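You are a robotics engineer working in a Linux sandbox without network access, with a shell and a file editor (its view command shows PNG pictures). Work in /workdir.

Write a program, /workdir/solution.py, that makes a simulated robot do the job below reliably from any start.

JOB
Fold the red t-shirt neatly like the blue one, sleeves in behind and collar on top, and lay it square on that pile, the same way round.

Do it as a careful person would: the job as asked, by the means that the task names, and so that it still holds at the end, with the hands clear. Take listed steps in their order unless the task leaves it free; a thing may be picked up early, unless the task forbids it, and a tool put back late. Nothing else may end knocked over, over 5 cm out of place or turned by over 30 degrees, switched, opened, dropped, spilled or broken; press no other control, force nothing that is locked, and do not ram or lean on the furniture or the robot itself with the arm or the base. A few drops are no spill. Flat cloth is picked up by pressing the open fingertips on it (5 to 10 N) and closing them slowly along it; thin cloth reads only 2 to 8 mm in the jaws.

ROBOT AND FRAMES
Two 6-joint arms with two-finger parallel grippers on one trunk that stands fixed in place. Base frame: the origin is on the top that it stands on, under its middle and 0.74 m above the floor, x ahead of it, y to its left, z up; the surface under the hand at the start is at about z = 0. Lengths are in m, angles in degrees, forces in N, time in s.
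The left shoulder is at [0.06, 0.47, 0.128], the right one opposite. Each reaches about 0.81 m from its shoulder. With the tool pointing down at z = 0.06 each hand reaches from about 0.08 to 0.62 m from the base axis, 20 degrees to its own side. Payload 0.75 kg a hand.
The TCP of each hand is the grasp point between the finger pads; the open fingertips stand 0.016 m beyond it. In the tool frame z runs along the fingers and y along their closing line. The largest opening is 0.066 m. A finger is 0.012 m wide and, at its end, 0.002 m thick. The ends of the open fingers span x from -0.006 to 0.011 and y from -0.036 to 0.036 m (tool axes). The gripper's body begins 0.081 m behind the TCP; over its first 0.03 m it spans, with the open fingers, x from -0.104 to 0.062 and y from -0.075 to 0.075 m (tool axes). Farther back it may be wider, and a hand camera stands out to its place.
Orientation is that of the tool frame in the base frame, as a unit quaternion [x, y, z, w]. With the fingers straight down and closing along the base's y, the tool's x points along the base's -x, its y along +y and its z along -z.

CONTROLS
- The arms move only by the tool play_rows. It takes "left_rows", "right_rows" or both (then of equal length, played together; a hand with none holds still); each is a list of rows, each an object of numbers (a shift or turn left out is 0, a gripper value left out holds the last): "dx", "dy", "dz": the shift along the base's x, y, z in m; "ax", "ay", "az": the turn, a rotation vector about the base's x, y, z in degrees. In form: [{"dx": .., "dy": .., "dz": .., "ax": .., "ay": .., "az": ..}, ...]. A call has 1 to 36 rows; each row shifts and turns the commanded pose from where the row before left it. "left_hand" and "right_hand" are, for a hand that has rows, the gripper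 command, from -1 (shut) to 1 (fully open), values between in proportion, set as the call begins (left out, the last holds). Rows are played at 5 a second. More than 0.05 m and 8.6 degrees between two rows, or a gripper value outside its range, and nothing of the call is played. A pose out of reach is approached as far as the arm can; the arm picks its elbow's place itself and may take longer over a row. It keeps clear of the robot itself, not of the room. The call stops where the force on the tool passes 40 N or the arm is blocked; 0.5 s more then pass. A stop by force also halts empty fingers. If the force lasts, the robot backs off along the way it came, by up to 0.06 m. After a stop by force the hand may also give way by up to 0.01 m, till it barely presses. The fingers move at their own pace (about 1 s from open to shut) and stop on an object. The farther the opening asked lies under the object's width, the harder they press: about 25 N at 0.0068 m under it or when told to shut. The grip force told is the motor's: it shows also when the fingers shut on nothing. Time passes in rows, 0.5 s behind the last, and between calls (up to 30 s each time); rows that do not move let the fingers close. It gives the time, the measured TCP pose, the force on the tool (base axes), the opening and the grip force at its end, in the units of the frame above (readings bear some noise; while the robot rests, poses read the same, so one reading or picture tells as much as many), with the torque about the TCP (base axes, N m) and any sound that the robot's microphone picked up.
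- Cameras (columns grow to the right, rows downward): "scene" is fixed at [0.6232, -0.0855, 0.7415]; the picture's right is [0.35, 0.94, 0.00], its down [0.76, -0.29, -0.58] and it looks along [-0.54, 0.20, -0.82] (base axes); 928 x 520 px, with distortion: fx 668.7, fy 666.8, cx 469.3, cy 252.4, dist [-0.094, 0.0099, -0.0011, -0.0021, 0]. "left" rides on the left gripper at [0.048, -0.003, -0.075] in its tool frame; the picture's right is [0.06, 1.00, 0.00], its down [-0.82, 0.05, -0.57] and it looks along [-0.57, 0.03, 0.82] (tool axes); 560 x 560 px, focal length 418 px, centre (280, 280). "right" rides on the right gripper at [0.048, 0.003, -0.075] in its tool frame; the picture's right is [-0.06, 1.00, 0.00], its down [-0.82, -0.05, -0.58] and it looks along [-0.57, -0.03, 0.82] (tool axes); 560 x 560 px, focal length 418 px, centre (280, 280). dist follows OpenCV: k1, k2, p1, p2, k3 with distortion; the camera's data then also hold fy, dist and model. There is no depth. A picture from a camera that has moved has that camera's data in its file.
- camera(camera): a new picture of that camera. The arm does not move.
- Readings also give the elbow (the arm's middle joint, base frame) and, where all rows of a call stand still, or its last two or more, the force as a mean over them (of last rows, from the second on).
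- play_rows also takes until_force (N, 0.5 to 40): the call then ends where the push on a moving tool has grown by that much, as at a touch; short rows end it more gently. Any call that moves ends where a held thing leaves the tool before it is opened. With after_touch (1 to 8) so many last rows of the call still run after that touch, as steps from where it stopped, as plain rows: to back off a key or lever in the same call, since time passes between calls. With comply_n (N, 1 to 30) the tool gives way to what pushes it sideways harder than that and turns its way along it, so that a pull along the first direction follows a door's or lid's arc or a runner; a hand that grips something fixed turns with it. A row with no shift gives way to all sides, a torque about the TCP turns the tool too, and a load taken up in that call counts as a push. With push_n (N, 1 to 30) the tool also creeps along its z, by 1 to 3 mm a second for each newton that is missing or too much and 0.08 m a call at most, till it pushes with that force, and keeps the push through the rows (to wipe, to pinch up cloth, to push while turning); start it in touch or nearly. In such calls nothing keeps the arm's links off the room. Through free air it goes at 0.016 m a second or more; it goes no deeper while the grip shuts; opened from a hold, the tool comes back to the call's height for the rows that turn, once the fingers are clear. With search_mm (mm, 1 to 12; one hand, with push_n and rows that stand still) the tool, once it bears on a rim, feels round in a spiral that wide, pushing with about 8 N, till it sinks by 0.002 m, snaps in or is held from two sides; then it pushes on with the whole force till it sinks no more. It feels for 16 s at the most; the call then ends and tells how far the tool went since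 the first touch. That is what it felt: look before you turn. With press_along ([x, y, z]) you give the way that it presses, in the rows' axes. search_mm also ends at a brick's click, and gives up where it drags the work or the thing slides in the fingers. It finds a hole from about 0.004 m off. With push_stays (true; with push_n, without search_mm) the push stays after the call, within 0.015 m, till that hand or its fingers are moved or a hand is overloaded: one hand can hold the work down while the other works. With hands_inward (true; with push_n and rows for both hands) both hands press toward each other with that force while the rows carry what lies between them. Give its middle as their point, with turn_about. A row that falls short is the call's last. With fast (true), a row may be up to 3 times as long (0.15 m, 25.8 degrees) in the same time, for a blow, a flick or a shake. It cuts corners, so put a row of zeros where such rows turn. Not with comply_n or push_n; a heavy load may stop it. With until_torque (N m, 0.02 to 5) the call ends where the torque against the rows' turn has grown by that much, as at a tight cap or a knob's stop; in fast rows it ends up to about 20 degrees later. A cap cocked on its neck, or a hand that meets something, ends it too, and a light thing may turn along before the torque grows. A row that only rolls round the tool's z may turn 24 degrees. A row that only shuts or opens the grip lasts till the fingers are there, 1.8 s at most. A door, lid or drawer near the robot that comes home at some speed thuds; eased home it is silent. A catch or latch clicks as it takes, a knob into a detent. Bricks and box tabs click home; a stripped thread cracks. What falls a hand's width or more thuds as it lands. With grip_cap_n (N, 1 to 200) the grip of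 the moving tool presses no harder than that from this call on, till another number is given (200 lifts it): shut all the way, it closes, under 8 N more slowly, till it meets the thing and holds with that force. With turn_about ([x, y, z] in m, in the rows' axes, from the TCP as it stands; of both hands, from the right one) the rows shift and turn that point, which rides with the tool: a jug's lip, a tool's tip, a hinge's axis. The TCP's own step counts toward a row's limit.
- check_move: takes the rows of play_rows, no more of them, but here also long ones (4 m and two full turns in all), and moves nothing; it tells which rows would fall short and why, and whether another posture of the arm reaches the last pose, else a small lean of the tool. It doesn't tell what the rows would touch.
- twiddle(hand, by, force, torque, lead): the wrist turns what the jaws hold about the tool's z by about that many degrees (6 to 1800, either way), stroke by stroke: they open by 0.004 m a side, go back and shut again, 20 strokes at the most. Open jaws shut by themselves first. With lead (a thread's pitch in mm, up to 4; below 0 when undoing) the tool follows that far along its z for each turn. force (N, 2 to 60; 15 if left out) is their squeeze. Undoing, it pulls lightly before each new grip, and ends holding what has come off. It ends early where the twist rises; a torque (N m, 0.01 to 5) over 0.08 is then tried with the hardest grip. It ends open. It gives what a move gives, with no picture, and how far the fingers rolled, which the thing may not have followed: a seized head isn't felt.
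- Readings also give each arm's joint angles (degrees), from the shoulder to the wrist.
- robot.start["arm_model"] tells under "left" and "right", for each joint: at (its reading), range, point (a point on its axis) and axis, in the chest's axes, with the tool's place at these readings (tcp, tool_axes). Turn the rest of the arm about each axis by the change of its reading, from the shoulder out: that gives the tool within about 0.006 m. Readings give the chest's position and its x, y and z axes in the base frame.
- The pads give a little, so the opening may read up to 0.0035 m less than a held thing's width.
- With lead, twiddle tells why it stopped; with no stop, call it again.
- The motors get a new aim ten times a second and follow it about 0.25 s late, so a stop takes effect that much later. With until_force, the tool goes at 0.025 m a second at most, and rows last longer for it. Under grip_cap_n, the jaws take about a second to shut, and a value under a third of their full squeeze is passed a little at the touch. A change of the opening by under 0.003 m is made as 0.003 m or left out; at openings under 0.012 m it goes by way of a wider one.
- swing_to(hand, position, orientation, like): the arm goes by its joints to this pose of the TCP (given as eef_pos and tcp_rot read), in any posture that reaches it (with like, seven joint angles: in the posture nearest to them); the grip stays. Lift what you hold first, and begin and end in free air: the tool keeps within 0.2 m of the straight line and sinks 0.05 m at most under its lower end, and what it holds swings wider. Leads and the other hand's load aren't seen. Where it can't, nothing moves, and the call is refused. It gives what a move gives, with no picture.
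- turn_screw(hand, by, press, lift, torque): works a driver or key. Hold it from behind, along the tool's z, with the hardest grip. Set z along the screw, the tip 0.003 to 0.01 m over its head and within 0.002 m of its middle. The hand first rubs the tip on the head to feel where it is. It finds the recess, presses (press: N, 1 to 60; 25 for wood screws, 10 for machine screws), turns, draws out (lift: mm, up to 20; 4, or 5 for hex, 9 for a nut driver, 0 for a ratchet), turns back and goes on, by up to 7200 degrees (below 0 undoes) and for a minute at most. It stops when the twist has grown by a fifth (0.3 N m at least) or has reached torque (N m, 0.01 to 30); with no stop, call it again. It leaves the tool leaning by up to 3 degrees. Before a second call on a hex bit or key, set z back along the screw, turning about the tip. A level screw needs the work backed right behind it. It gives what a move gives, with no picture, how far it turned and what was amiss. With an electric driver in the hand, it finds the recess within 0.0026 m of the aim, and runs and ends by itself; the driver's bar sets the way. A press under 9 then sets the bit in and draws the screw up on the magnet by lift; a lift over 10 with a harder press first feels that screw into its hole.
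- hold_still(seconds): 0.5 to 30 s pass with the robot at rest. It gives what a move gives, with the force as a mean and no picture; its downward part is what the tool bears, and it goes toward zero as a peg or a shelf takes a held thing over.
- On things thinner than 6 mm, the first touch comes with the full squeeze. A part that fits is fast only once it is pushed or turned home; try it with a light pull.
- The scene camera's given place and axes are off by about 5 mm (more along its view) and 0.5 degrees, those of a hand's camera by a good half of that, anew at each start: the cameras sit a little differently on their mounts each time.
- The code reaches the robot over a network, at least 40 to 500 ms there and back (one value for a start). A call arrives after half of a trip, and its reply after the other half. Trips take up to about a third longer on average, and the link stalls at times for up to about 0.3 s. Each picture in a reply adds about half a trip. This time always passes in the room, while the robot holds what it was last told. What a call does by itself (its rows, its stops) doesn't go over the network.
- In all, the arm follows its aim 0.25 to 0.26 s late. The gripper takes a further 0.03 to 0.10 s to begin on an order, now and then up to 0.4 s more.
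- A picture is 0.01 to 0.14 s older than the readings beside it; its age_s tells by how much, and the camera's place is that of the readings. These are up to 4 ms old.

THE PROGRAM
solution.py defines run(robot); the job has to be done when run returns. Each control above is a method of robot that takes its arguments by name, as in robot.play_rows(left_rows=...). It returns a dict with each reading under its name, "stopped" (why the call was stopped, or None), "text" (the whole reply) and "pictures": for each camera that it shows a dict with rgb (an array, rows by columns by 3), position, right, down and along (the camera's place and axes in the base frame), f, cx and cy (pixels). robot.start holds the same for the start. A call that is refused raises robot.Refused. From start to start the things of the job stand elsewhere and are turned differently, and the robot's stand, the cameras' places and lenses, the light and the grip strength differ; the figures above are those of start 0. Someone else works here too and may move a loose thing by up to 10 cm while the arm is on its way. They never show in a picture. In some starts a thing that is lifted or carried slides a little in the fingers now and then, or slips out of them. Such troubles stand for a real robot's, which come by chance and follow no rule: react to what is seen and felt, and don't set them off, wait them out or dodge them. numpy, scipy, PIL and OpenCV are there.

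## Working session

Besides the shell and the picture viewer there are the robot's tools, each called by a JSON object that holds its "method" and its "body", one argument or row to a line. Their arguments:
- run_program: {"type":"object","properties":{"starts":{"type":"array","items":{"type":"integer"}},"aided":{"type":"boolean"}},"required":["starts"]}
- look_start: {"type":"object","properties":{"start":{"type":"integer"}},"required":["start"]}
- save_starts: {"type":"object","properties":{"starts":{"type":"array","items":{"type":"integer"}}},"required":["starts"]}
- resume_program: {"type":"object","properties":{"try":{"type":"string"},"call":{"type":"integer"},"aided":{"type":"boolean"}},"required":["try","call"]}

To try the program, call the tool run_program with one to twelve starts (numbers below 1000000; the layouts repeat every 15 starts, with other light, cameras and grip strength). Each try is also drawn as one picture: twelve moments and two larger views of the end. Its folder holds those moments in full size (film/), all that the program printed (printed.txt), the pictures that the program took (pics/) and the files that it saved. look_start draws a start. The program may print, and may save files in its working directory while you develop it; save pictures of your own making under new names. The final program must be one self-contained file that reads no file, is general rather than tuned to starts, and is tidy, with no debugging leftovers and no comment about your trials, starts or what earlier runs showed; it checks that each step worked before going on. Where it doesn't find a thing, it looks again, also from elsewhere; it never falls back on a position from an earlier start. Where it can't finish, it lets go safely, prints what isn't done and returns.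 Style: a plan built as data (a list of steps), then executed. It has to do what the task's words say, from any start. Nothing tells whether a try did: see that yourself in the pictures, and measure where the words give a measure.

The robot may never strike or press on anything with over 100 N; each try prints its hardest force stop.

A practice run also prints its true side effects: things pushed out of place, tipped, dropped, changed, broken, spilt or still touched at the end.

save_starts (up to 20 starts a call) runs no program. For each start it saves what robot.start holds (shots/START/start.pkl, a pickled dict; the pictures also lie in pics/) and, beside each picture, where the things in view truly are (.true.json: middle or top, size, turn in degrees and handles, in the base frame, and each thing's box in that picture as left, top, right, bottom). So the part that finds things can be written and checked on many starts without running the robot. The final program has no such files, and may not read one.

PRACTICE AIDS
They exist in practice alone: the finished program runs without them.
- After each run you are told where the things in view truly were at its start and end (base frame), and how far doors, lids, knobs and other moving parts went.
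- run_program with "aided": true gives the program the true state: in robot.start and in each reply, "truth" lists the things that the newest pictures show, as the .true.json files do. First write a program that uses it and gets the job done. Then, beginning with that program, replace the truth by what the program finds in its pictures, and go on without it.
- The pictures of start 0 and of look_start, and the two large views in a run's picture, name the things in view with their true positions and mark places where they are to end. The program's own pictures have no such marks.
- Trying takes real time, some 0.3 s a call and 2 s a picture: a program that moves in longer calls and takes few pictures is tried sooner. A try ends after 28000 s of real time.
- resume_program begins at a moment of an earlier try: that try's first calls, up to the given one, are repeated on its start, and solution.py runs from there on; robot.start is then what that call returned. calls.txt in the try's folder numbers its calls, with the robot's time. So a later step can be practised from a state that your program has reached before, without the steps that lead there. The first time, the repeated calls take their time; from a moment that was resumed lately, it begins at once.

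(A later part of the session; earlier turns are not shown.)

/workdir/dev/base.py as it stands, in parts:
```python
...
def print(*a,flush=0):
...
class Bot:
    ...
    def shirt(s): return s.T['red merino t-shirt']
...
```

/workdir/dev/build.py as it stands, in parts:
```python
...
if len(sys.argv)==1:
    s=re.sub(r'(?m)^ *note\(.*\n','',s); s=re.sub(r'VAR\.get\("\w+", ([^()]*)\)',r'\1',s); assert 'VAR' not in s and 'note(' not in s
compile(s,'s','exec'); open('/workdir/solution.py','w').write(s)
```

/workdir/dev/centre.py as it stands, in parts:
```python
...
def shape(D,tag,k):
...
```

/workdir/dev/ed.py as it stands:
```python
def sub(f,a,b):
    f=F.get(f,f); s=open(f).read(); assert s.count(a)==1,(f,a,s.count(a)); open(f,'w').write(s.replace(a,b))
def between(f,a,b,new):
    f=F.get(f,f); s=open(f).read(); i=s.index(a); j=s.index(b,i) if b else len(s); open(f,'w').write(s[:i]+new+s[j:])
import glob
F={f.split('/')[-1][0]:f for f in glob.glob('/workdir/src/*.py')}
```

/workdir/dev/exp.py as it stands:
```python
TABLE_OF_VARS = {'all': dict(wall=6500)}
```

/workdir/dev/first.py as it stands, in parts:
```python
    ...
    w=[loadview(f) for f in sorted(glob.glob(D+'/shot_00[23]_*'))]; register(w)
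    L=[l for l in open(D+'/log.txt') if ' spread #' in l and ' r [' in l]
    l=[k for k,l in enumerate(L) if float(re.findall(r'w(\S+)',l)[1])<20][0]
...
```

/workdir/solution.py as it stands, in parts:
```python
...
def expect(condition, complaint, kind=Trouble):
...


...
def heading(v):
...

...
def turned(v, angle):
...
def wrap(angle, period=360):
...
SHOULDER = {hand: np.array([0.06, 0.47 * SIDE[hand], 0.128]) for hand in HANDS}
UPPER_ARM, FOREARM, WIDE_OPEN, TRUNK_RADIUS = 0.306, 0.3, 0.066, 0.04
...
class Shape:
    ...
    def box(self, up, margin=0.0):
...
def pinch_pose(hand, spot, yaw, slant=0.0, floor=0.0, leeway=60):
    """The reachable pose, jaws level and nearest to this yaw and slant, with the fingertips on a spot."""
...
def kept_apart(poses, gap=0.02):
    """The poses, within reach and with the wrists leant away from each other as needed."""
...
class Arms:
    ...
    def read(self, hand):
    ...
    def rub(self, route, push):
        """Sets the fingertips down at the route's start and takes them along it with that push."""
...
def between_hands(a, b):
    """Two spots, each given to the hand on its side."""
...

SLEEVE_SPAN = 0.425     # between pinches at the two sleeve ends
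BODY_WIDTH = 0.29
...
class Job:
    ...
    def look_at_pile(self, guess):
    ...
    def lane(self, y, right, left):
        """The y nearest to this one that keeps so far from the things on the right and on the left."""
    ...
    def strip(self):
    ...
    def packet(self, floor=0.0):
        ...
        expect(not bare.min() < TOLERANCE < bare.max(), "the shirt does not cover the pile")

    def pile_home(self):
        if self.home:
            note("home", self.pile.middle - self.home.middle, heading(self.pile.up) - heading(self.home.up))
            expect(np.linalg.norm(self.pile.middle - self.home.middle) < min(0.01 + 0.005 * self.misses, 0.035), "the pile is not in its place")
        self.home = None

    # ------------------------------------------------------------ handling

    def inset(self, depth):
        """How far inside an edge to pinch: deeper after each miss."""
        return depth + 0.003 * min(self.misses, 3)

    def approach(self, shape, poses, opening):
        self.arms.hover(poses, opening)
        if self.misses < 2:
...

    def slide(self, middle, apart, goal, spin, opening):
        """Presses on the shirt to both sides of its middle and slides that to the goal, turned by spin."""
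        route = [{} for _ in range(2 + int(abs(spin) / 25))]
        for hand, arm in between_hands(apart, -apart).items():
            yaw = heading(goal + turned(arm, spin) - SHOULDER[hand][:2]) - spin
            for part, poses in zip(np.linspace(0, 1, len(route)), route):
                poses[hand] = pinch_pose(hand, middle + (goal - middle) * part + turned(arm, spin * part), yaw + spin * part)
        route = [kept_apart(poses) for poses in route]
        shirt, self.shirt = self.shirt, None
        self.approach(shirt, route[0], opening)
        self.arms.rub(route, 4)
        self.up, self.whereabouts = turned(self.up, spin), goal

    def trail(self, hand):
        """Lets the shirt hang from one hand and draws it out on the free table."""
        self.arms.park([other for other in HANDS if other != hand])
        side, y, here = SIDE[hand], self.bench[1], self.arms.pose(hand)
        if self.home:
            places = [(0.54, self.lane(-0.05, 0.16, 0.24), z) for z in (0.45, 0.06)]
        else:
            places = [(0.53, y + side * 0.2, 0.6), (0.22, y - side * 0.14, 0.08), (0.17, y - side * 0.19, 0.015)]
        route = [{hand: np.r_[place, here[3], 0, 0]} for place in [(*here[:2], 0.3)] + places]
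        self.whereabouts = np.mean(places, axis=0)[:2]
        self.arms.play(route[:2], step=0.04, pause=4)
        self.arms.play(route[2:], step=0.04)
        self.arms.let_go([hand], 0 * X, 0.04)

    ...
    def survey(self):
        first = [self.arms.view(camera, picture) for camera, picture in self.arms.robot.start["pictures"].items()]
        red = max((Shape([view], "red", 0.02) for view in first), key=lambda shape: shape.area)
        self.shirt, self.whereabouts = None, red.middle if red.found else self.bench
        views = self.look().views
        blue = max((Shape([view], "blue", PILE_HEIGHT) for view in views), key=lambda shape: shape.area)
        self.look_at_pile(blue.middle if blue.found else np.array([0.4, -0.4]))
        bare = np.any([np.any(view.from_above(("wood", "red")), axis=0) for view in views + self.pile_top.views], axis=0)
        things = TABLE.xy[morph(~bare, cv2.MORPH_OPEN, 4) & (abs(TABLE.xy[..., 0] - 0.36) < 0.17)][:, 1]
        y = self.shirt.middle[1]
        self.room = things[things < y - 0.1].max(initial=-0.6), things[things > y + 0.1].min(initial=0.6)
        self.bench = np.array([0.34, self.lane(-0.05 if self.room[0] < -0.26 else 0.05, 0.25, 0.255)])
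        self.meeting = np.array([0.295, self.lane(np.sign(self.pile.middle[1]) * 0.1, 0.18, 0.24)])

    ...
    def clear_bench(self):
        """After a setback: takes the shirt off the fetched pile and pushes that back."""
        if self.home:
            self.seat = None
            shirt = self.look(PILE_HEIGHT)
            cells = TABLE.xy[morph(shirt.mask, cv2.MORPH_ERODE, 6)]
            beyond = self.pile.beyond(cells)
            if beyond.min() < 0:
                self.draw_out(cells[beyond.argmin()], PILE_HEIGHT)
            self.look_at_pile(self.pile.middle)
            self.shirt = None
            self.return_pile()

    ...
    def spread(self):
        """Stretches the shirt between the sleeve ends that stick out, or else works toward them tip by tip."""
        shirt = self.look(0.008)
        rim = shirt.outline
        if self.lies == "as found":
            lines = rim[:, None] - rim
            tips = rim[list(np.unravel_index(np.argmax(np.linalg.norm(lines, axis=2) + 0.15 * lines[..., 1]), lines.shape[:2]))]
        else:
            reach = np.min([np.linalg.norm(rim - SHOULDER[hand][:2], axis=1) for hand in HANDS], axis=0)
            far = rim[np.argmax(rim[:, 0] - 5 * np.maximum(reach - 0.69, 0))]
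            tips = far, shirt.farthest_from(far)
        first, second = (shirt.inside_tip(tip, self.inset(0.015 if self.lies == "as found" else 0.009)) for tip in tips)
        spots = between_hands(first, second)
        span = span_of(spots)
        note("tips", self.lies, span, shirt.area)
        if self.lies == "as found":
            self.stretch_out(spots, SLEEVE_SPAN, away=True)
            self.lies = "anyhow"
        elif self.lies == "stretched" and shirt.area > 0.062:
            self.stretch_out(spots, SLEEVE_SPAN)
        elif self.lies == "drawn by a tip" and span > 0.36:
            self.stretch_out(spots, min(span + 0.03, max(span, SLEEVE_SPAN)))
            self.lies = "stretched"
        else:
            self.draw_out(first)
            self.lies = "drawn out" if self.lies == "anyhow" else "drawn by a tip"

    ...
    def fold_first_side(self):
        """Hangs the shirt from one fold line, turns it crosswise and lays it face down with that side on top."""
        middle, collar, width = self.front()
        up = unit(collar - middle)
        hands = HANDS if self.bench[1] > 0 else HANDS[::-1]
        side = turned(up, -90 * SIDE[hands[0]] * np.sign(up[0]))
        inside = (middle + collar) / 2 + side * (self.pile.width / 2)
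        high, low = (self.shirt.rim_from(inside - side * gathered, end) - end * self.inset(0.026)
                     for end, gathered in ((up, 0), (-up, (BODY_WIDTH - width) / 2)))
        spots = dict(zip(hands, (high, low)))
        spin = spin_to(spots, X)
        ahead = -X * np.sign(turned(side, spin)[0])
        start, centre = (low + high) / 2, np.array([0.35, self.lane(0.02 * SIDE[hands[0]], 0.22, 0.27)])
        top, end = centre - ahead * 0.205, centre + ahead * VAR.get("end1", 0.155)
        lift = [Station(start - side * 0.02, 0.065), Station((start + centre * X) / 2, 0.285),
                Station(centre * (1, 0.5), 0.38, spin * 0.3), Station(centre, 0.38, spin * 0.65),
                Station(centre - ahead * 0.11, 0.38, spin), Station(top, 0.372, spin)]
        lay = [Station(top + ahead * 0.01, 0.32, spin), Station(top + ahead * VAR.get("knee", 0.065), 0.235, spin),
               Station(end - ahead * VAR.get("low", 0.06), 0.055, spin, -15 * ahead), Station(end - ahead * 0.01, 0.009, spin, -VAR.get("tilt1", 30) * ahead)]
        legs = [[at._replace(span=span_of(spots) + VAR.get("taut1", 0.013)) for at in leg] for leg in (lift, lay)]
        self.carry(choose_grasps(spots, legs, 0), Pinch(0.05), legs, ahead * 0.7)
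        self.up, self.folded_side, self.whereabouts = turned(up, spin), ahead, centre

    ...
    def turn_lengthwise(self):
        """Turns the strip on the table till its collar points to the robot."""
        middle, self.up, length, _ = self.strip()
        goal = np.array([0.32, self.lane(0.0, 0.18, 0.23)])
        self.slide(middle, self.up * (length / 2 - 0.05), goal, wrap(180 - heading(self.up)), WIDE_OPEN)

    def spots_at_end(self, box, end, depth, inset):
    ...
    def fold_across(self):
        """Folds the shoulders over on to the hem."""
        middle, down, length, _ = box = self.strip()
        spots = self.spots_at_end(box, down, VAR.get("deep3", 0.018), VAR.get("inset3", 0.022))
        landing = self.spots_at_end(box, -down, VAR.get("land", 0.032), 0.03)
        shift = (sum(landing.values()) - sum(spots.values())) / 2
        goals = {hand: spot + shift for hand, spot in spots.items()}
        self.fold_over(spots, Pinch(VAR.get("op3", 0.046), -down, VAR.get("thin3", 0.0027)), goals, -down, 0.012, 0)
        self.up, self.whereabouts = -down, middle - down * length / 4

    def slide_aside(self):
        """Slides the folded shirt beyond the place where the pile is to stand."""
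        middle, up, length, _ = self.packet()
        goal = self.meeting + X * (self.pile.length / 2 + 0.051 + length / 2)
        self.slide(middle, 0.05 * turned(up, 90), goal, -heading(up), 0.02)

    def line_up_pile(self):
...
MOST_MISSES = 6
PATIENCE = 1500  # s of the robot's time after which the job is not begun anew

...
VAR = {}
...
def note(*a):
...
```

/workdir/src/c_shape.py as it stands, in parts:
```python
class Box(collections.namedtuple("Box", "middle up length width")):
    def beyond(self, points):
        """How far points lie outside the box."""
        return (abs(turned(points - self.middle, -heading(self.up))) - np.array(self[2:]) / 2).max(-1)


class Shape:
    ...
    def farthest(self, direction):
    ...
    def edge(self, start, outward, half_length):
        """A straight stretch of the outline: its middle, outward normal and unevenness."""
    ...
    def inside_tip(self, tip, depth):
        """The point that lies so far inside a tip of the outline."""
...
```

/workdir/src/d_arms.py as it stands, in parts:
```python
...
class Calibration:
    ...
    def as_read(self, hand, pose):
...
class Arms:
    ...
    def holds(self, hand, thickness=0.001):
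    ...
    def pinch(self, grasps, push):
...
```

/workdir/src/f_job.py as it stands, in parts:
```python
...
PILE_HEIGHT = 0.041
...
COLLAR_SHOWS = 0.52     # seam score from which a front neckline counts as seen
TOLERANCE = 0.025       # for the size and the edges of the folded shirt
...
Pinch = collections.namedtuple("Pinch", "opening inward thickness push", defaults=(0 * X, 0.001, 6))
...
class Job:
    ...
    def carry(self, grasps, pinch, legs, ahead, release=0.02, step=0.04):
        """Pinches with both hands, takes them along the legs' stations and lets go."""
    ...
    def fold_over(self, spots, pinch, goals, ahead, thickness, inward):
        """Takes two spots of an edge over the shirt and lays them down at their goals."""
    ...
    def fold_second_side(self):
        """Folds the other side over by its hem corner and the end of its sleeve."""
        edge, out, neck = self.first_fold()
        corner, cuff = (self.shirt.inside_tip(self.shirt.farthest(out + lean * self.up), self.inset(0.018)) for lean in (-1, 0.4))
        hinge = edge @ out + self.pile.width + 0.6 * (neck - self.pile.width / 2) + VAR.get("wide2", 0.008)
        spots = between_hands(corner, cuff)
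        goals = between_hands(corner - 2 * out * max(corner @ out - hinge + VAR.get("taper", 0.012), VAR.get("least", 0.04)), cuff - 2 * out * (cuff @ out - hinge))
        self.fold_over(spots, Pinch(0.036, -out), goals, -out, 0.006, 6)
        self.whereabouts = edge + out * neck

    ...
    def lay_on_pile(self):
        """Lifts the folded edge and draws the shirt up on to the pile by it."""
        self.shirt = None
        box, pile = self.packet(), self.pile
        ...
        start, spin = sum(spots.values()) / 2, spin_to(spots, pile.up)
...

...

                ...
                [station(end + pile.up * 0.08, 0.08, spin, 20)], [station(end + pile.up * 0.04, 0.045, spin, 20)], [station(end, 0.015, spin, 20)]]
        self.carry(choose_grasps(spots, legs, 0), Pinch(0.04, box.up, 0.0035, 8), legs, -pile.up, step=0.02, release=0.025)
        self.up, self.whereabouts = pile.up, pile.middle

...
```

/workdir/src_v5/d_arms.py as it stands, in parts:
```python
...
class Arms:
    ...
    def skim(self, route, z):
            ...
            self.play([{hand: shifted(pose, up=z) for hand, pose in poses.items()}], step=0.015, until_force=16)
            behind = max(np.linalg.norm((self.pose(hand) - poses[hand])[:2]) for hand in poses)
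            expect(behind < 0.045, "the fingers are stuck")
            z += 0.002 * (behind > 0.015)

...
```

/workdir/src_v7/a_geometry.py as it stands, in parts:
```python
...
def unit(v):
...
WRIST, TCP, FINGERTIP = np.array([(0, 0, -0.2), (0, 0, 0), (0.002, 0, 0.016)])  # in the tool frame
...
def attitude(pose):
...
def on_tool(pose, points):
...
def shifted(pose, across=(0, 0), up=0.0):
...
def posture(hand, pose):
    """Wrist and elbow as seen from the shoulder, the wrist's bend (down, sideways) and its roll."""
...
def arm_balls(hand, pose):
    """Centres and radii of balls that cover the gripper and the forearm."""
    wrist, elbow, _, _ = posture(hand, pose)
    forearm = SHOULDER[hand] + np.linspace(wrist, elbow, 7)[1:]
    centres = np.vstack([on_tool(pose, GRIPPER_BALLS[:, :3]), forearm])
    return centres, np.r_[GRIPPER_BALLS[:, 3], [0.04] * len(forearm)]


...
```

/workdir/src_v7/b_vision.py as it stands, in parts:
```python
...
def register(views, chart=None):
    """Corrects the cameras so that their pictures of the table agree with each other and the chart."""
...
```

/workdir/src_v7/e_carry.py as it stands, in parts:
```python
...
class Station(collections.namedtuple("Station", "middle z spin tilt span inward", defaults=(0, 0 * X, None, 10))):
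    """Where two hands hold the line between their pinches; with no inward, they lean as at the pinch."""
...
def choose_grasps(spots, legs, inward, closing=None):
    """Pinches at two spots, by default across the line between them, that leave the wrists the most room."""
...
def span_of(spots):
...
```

View /workdir/pics/m.png

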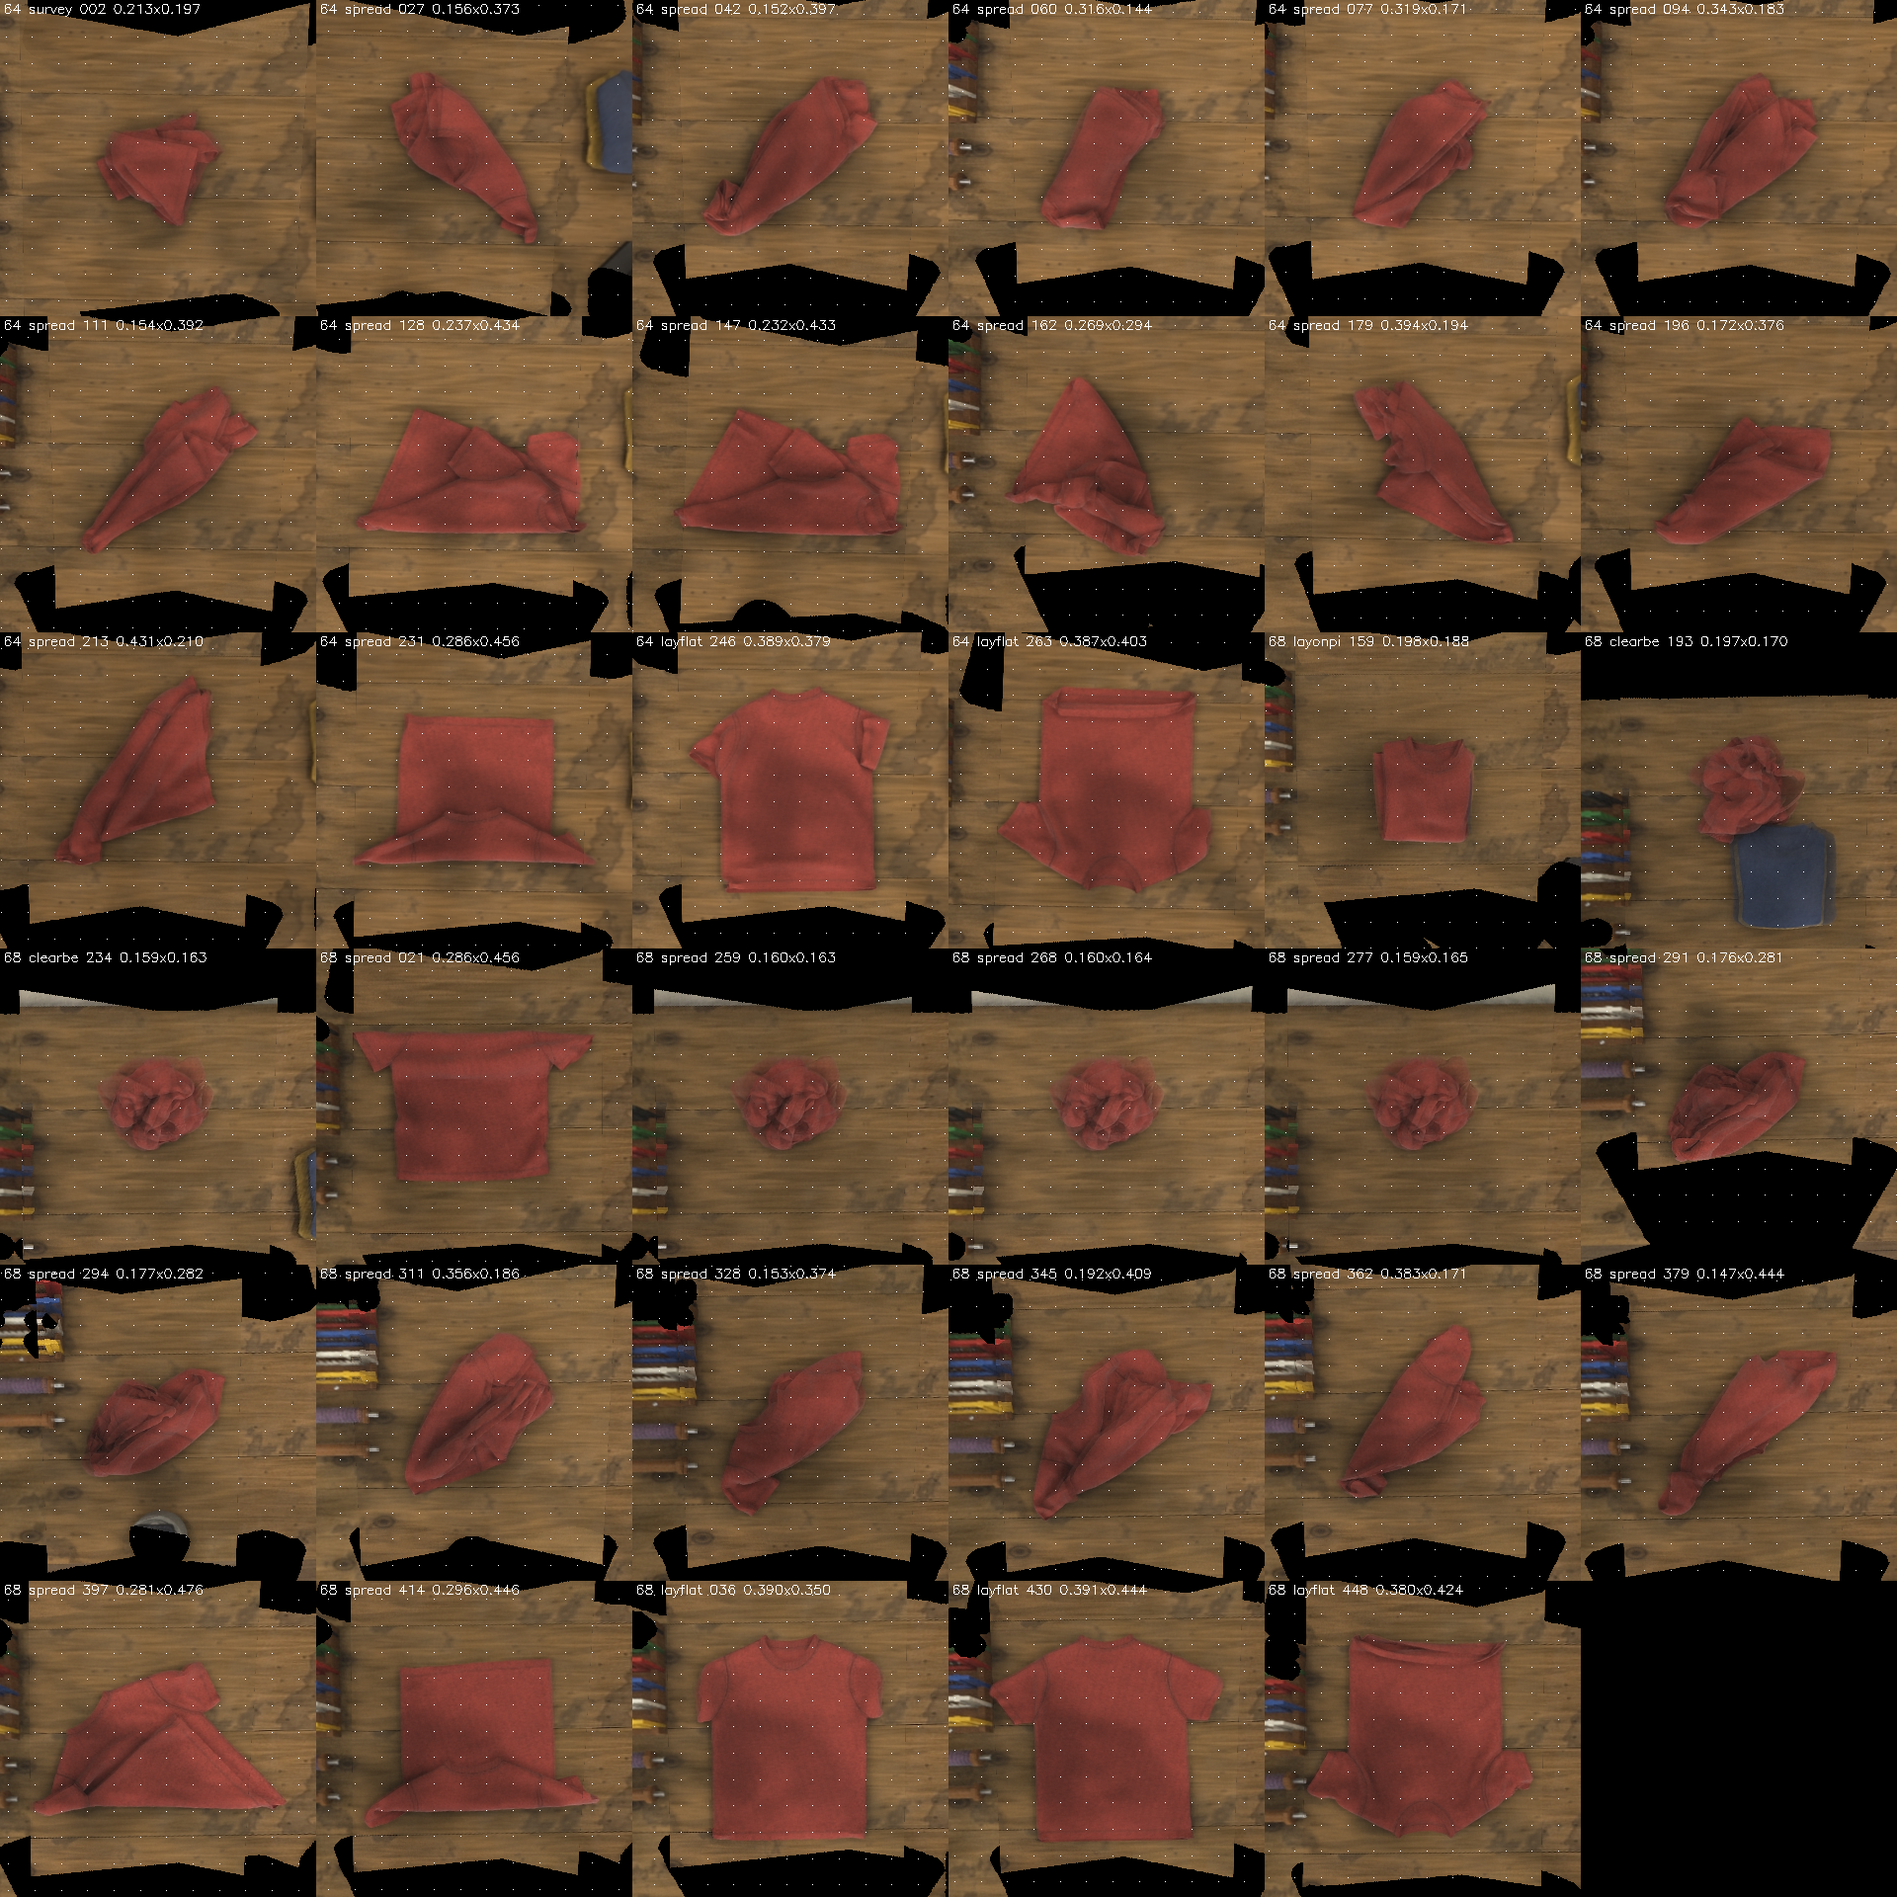

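```bash
cd /workdir/dev; sed -i "s/and ' r \[' in l\]/and ' r [' in l and ' l [' in l][:12]/; s/r'w(\\\\S+)'/r' w(\\\\d\\\\S+)'/g" first.py; python3 first.py 23 64,70,62,60,65,67 && echo ok
```

```text
ok
```

View /workdir/pics/m.png

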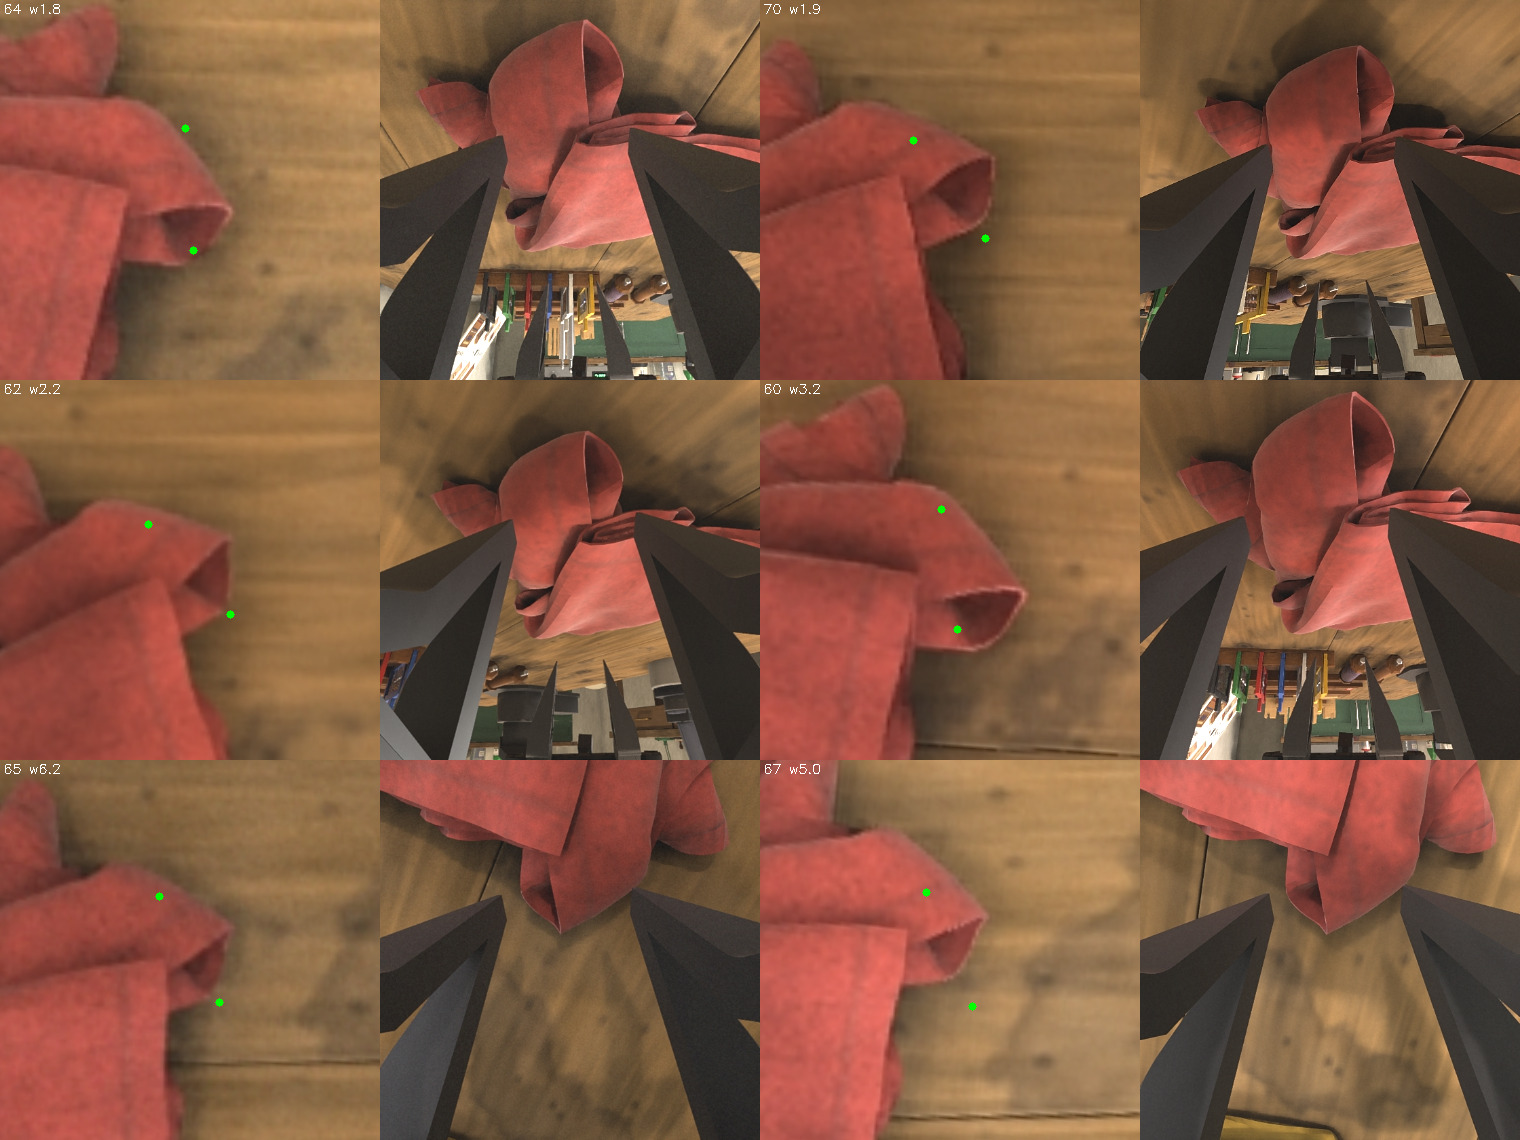

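```bash
cd /workdir && cp -r src src_v8 && cat > /tmp/e.py <<'EOF'
import re
exec(open('dev/ed.py').read())
for k,f in F.items():
    s=open(f).read(); s=re.sub(r'(?m)^ *note\(VAR.get\("peek".*\n','',s); s=re.sub(r'VAR\.get\("\w+", ([^()]*)\)',r'\1',s); open(f,'w').write(s)
between('f','    def slide(self','    def trail(','''    def slide(self, box, apart, goal, spin, opening):
        """Presses on the shirt to both sides of its middle and slides that to the goal, turned by spin."""
        parts = np.linspace(0, 1, 2 + int(abs(spin) / 25))
        places = box.middle + parts[:, None] * (goal - box.middle)
        for part, place in zip(parts[1:-1], places[1:-1]):  # its corners must not sweep the things beside it
            sweep = abs(turned(Y, -heading(box.up) - spin * part)) @ box[2:] / 2 + 0.035
            place[1] = self.lane(place[1], sweep, sweep)
        route = [{} for _ in parts]
        for hand, arm in between_hands(apart, -apart).items():
            yaw = heading(goal + turned(arm, spin) - SHOULDER[hand][:2]) - spin
            for part, place, poses in zip(parts, places, route):
                poses[hand] = pinch_pose(hand, place + turned(arm, spin * part), yaw + spin * part)
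        route = [kept_apart(poses) for poses in route]
        shirt, self.shirt = self.shirt, None
        self.approach(shirt, route[0], opening)
        self.arms.rub(route, 4)
        self.up, self.whereabouts = turned(self.up, spin), goal

''')
sub('f','''        middle, self.up, length, _ = self.strip()
        goal = np.array([0.32, self.lane(0.0, 0.18, 0.23)])
        self.slide(middle, self.up * (length / 2 - 0.05), goal, wrap(180 - heading(self.up)), WIDE_OPEN)
''','''        box = self.strip()
        self.up, goal = box.up, np.array([0.32, self.lane(0.0, 0.18, 0.23)])
        self.slide(box, box.up * (box.length / 2 - 0.05), goal, wrap(180 - heading(box.up)), WIDE_OPEN)
''')
sub('f','''        middle, up, length, _ = self.packet()
        goal = self.meeting + X * (self.pile.length / 2 + 0.051 + length / 2)
        self.slide(middle, 0.05 * turned(up, 90), goal, -heading(up), 0.02)
''','''        box = self.packet()
        goal = self.meeting + X * (self.pile.length / 2 + 0.051 + box.length / 2)
        self.slide(box, 0.05 * turned(box.up, 90), goal, -heading(box.up), 0.02)
''')
sub('f','''        self.look_at_pile(self.pile.middle)
        self.home = self.home or self.pile
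''','''        before = self.pile
        self.look_at_pile(before.middle)
        put_elsewhere = np.linalg.norm(self.pile.middle - before.middle) > 0.03
        self.home = self.home or (self.pile if put_elsewhere else before)
''')
between('f','    def pile_home(','    # ------------------------------------------------------------ handling','''    def pile_home(self):
        if self.home:
            note("home", self.pile.middle - self.home.middle, heading(self.pile.up) - heading(self.home.up))
            allowed = min(0.01 + 0.005 * self.misses, 0.035)
            expect(np.linalg.norm(self.pile.middle - self.home.middle) < allowed, "the pile is not in its place")
            expect(abs(wrap(heading(self.pile.up) - heading(self.home.up))) < 25, "the pile stands askew")
        self.home = None

''')
sub('f','((up, 0), (-up, (BODY_WIDTH - width) / 2))','((up, 0.003), (-up, (BODY_WIDTH - width) / 2))')
sub('f','0.6 * (neck - self.pile.width / 2) + 0.008','0.6 * (neck - self.pile.width / 2) + 0.0105')
sub('f','self.inset(0.015 if self.lies','self.inset(0.017 if self.lies')
sub('f','SLEEVE_SPAN = 0.425','SLEEVE_SPAN = 0.422')
sub('f','''        self.look_at_pile(blue.middle if blue.found else np.array([0.4, -0.4]))
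''','''        self.look_at_pile(blue.middle if blue.found else self.bench + Y * (0.4 if self.misses % 2 else -0.4))
''')
sub('g','PATIENCE = 1500','PATIENCE = 2400')
EOF
python3 /tmp/e.py && python3 dev/build.py && awk 'length>125{print FILENAME":"FNR": "length": "$0}' solution.py; wc solution.py; python3 -m pyflakes solution.py 2>&1 | head; ls runs/023_start60/pics | head -8; cat runs/023_start60/pics/$(ls runs/023_start60/pics | grep json | head -1); tail -3 runs/023_start60/calls.txt | cut -c1-300
```

```text
solution.py:390: 127:         return self.box(unit(sum(turned(self.edge(self.middle, turned(up, side), 0.06)[1], -side) for side in (90, 180, 270))))
solution.py:495: 127:         (wrist, elbow, _, _), tool, tcp, up = posture(hand, pose), attitude(pose).as_matrix(), on_tool(pose, TCP), np.eye(3)[2]
solution.py:557: 131:         route = [{hand: self.calibration.as_read(hand, pose) for hand, pose in kept_apart(poses, 0.01).items()} for poses in route]
solution.py:596: 134:             if all(before[hand][2] - self.pose(hand)[2] < 0.002 and self.reading[hand + "_force"][2] > 0.8 * push for hand in grasps):
solution.py:605: 126:             expect(all(np.linalg.norm((self.pose(hand) - poses[hand])[:2]) < 0.03 for hand in poses), "the fingers are stuck")
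solution.py:704: 128:                 spot = box.middle + course * travel * part - turned(course * behind + ahead * run_up * (part == 0), spin * part)
solution.py:742: 132:         for camera, view, ties in zip(cameras, views, register(views, self.grain / np.maximum(self.cover, 1) if charted else None)):
solution.py:858: 127:         expect(uneven < 0.025 and abs(beyond @ self.up) < 0.25 and abs(waist - half) < 0.022, "the first side fold is crooked")
solution.py:880: 149:         expect(gap > 0.016 and abs(middle[1] - self.meeting[1]) < 0.04 and abs(heading(up)) < 12 + 6 * self.misses, "the shirt is in the pile's way")
solution.py:896: 143:         expect(clarity > 0.8 * COLLAR_SHOWS and abs((collar - box.middle) @ turned(box.up, 90)) < TOLERANCE, "the collar is not in the middle")
solution.py:897: 128:         expect(max(abs(beside) + abs(np.subtract(square[2:], pile[2:])) / 2) < TOLERANCE, "the shirt is not square on the pile")
solution.py:930: 133:         again = {hand: shifted(pose, 0.007 * pinch.inward) for hand, pose in grasps.items() if not arms.holds(hand, pinch.thickness)}
solution.py:1067: 128:             tips = rim[list(np.unravel_index(np.argmax(np.linalg.norm(lines, axis=2) + 0.15 * lines[..., 1]), lines.shape[:2]))]
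solution.py:1130: 130:         corner, cuff = (self.shirt.inside_tip(self.shirt.farthest(out + lean * self.up), self.inset(0.018)) for lean in (-1, 0.4))
solution.py:1133: 128:         goals = between_hands(corner - 2 * out * max(corner @ out - hinge + 0.012, 0.04), cuff - 2 * out * (cuff @ out - hinge))
solution.py:1194: 135:         legs = [[station(start - pile.up * 0.005, -0.01, 0, 0)], [station(start - pile.up * 0.02, 0.025, 0.3 * spin, 5)], [top], [top],
solution.py:1195: 147:                 [station(end + pile.up * 0.08, 0.08, spin, 20)], [station(end + pile.up * 0.04, 0.045, spin, 20)], [station(end, 0.015, spin, 20)]]
 1276  8147 66392 solution.py
python3.13: No module named pyflakes
000_left.json
000_left.png
000_right.json
000_right.png
000_scene.json
000_scene.png
002_left.json
002_left.png
{"position": [0.2806, 0.1309, 0.3335], "right": [-0.0545, 0.9984, 0.0191], "down": [0.8254, 0.0342, 0.5635], "along": [0.562, 0.0464, -0.8259], "f": 418.4, "cx": 280.0, "cy": 280.0, "age_s": 0.089}237 451.7 s camera
238 455.8 s play_rows
239 456.1 s camera
```

```bash
cd /workdir && python3 dev/build.py exp.py && python3 dev/fake.py 15 18 21 24 26 29 3b && cut -d' ' -f2- /tmp/fake/log.txt > /tmp/before.txt && cat > /tmp/e.py <<'EOF'
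exec(open('dev/ed.py').read())
sub('c','class Box(collections.namedtuple("Box", "middle up length width")):\n','''# ---------------------------------------------------------------- shapes

class Box(collections.namedtuple("Box", "middle up length width")):
    """A level rectangle whose length runs along up."""

''')
sub('c','''        return self.box(unit(sum(turned(self.edge(self.middle, turned(up, side), 0.06)[1], -side) for side in (90, 180, 270))))
''','''        normals = {side: self.edge(self.middle, turned(up, side), 0.06)[1] for side in (90, 180, 270)}
        return self.box(unit(sum(turned(normal, -side) for side, normal in normals.items())))
''')
sub('d','''        (wrist, elbow, _, _), tool, tcp, up = posture(hand, pose), attitude(pose).as_matrix(), on_tool(pose, TCP), np.eye(3)[2]
''','''        wrist, elbow, _, _ = posture(hand, pose)
        tool, tcp, up = attitude(pose).as_matrix(), on_tool(pose, TCP), np.eye(3)[2]
''')
sub('d','''        route = [{hand: self.calibration.as_read(hand, pose) for hand, pose in kept_apart(poses, 0.01).items()} for poses in route]
''','''        route = [kept_apart(poses, 0.01) for poses in route]
        route = [{hand: self.calibration.as_read(hand, pose) for hand, pose in poses.items()} for poses in route]
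''')
sub('d','''            if all(before[hand][2] - self.pose(hand)[2] < 0.002 and self.reading[hand + "_force"][2] > 0.8 * push for hand in grasps):
''','''            sunk = max(before[hand][2] - self.pose(hand)[2] for hand in grasps)
            if sunk < 0.002 and min(self.reading[hand + "_force"][2] for hand in grasps) > 0.8 * push:
''')
sub('d','''            expect(all(np.linalg.norm((self.pose(hand) - poses[hand])[:2]) < 0.03 for hand in poses), "the fingers are stuck")
''','''            behind = max(np.linalg.norm((self.pose(hand) - poses[hand])[:2]) for hand in poses)
            expect(behind < 0.03, "the fingers are stuck")
''')
sub('e','''                spot = box.middle + course * travel * part - turned(course * behind + ahead * run_up * (part == 0), spin * part)
''','''                lever = turned(course * behind + ahead * run_up * (part == 0), spin * part)
                spot = box.middle + course * travel * part - lever
''')
sub('f','''        for camera, view, ties in zip(cameras, views, register(views, self.grain / np.maximum(self.cover, 1) if charted else None)):
''','''        chart = self.grain / np.maximum(self.cover, 1) if charted else None
        for camera, view, ties in zip(cameras, views, register(views, chart)):
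''')
sub('f','''        expect(uneven < 0.025 and abs(beyond @ self.up) < 0.25 and abs(waist - half) < 0.022, "the first side fold is crooked")
''','''        expect(uneven < 0.025 and abs(beyond @ self.up) < 0.25, "the first side fold is crooked")
        expect(abs(waist - half) < 0.022, "the first side fold is too wide or too narrow")
''')
sub('f','''        expect(gap > 0.016 and abs(middle[1] - self.meeting[1]) < 0.04 and abs(heading(up)) < 12 + 6 * self.misses, "the shirt is in the pile's way")
''','''        in_line = abs(middle[1] - self.meeting[1]) < 0.04 and abs(heading(up)) < 12 + 6 * self.misses
        expect(gap > 0.016 and in_line, "the shirt does not lie beyond the place for the pile")
''')
sub('f','''        expect(clarity > 0.8 * COLLAR_SHOWS and abs((collar - box.middle) @ turned(box.up, 90)) < TOLERANCE, "the collar is not in the middle")
        expect(max(abs(beside) + abs(np.subtract(square[2:], pile[2:])) / 2) < TOLERANCE, "the shirt is not square on the pile")
''','''        edges_apart = abs(beside) + abs(np.subtract(square[2:], pile[2:])) / 2
        expect(clarity > 0.8 * COLLAR_SHOWS, "the collar is not on top")
        expect(abs((collar - box.middle) @ turned(box.up, 90)) < TOLERANCE, "the collar is not in the middle")
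        expect(edges_apart.max() < TOLERANCE, "the shirt is not square on the pile")
''')
sub('f','''        again = {hand: shifted(pose, 0.007 * pinch.inward) for hand, pose in grasps.items() if not arms.holds(hand, pinch.thickness)}
''','''        again = {hand: shifted(pose, 0.007 * pinch.inward)
                 for hand, pose in grasps.items() if not arms.holds(hand, pinch.thickness)}
''')
sub('f','''            tips = rim[list(np.unravel_index(np.argmax(np.linalg.norm(lines, axis=2) + 0.15 * lines[..., 1]), lines.shape[:2]))]
''','''            breadth = np.linalg.norm(lines, axis=2) + 0.15 * lines[..., 1]
            tips = rim[list(np.unravel_index(breadth.argmax(), breadth.shape))]
''')
sub('f','''        corner, cuff = (self.shirt.inside_tip(self.shirt.farthest(out + lean * self.up), self.inset(0.018)) for lean in (-1, 0.4))
''','''        tips = (self.shirt.farthest(out + lean * self.up) for lean in (-1, 0.4))
        corner, cuff = (self.shirt.inside_tip(tip, self.inset(0.018)) for tip in tips)
''')
sub('f','''        spots = between_hands(corner, cuff)
        goals = between_hands(corner - 2 * out * max(corner @ out - hinge + 0.012, 0.04), cuff - 2 * out * (cuff @ out - hinge))
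        self.fold_over(spots, Pinch''','''        flap = max(corner @ out - hinge + 0.012, 0.04)  # a narrower one would spring open
        goals = between_hands(corner - 2 * out * flap, cuff - 2 * out * (cuff @ out - hinge))
        self.fold_over(between_hands(corner, cuff), Pinch''')
between('f','        creep = 0.014','        self.carry(choose_grasps(spots, legs, 0), Pinch(0.04, box.up','''        creep = 0.014 * (self.home.middle - pile.middle)  # of the shirt on the pile while that is pushed home
        end = pile.middle - creep - pile.up * (box.length / 2 - 0.027)
        top = 0.6 * start + 0.4 * end
        path = [(start - pile.up * 0.005, -0.01, 0, 0), (start - pile.up * 0.02, 0.025, 0.3, 5),
                (top, 0.09, 1, 20), (top, 0.09, 1, 20),
                (end + pile.up * 0.08, 0.08, 1, 20), (end + pile.up * 0.04, 0.045, 1, 20), (end, 0.015, 1, 20)]
        legs = [[Station(place, PILE_HEIGHT + z, part * spin, tilt * pile.up, span_of(spots) - 0.002, None)]
                for place, z, part, tilt in path]
''')
EOF
python3 /tmp/e.py && python3 dev/build.py exp.py && python3 dev/fake.py 15 18 21 24 26 29 3b >/dev/null && cut -d' ' -f2- /tmp/fake/log.txt | diff - /tmp/before.txt | head -5; wc -l /tmp/before.txt; grep -c CRASH /tmp/before.txt; awk '/start 26/,/start 29/' /tmp/before.txt | grep turnlengthwise | cut -c1-170 | tail -8
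```

```text
start 15
start 18
start 21
start 24
  !! slideaside [ 0.011  0.581 66.752  9.757] {'left': array([  0.544,  -0.055,   0.008, -51.513,  26.967, -28.708]), 'right': array([ 0.546, -0.148,  0.011, 28.243,  5.93 ,  8.85 ])}
start 26
start 29
start 3b
1861 /tmp/before.txt
0
turnlengthwise #66 t0 l [0.305 0.273 0.009] [-162   -3    1] e [0 0 0] F [1 0 0] w66.0 r [ 0.306 -0.015  0.012] [-42  -2   2] e [0 0 0] F [0 0 0] w66.0 
turnlengthwise #67 t0 l [0.305 0.273 0.009] [-162   -3    1] e [0 0 0] F [1 0 0] w66.0 r [ 0.306 -0.015  0.012] [-42  -2   2] e [0 0 0] F [0 0 0] w66.0 
turnlengthwise #68 t0 l [0.253 0.289 0.009] [-140   -3    1] e [0 0 0] F [1 0 0] w66.0 r [0.363 0.021 0.011] [-19   4   1] e [0 0 0] F [0 0 0] w66.0 
turnlengthwise #69 t0 l [0.211 0.246 0.009] [-117   -3    2] e [0 0 0] F [1 0 0] w66.0 r [0.412 0.037 0.01 ] [ 8 16  6] e [0 0 0] F [0 0 0] w66.0 
turnlengthwise #70 t0 l [0.186 0.158 0.009] [-95  -2   2] e [0 0 0] F [1 0 0] w66.0 r [0.447 0.04  0.012] [25 16 13] e [0 0 0] F [0 0 0] w66.0 
turnlengthwise #71 t0 l [0.179 0.094 0.009] [-72  -2   2] e [0 0 0] F [1 0 0] w66.0 r [0.463 0.083 0.014] [47 19 29] e [0 0 0] F [0 0 0] w66.0 
turnlengthwise #72 t0 l [0.283 0.129 0.466] [ 87   0 -52] e [0 0 0] F [1 0 0] w66.0 r [ 0.227 -0.092  0.486] [-90   4  69] e [0 0 0] F [0 0 0] w66.0 
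turnlengthwise neat [0.32  0.082] 180.000 (0.386 0.170) fill 1.000
```

```bash
cd /workdir && python3 dev/build.py && cp solution.py final_v1.py && cp -r src src_v9 && python3 - <<'EOF'
import ast,re,collections
s=open('solution.py').read(); t=ast.parse(s)
for f in ast.walk(t):
    if isinstance(f,ast.FunctionDef):
        st={n.id for n in ast.walk(f) if isinstance(n,ast.Name) and isinstance(n.ctx,ast.Store)}|{a.arg for a in f.args.args}
        ld={n.id for n in ast.walk(f) if isinstance(n,ast.Name) and isinstance(n.ctx,ast.Load)}
        u=st-ld-{'_','self'}
        if u: print(f.name,u)
        if len(re.findall(r'\b'+f.name+r'\b',s))<2: print('unused',f.name)
for n in set(re.findall(r'\b[A-Z_]{3,}\b',s)):
    if len(re.findall(r'\b'+n+r'\b',s))<2: print('unused',n)
EOF
grep -n -i -E "open\(|pickle|trial|start [0-9]|debug" solution.py
```

```text
unused MORPH_ELLIPSE
unused INTER_LINEAR
unused FILLED
unused RETR_EXTERNAL
unused CHAIN_APPROX_NONE
unused ZYZ
unused BORDER_CONSTANT
```

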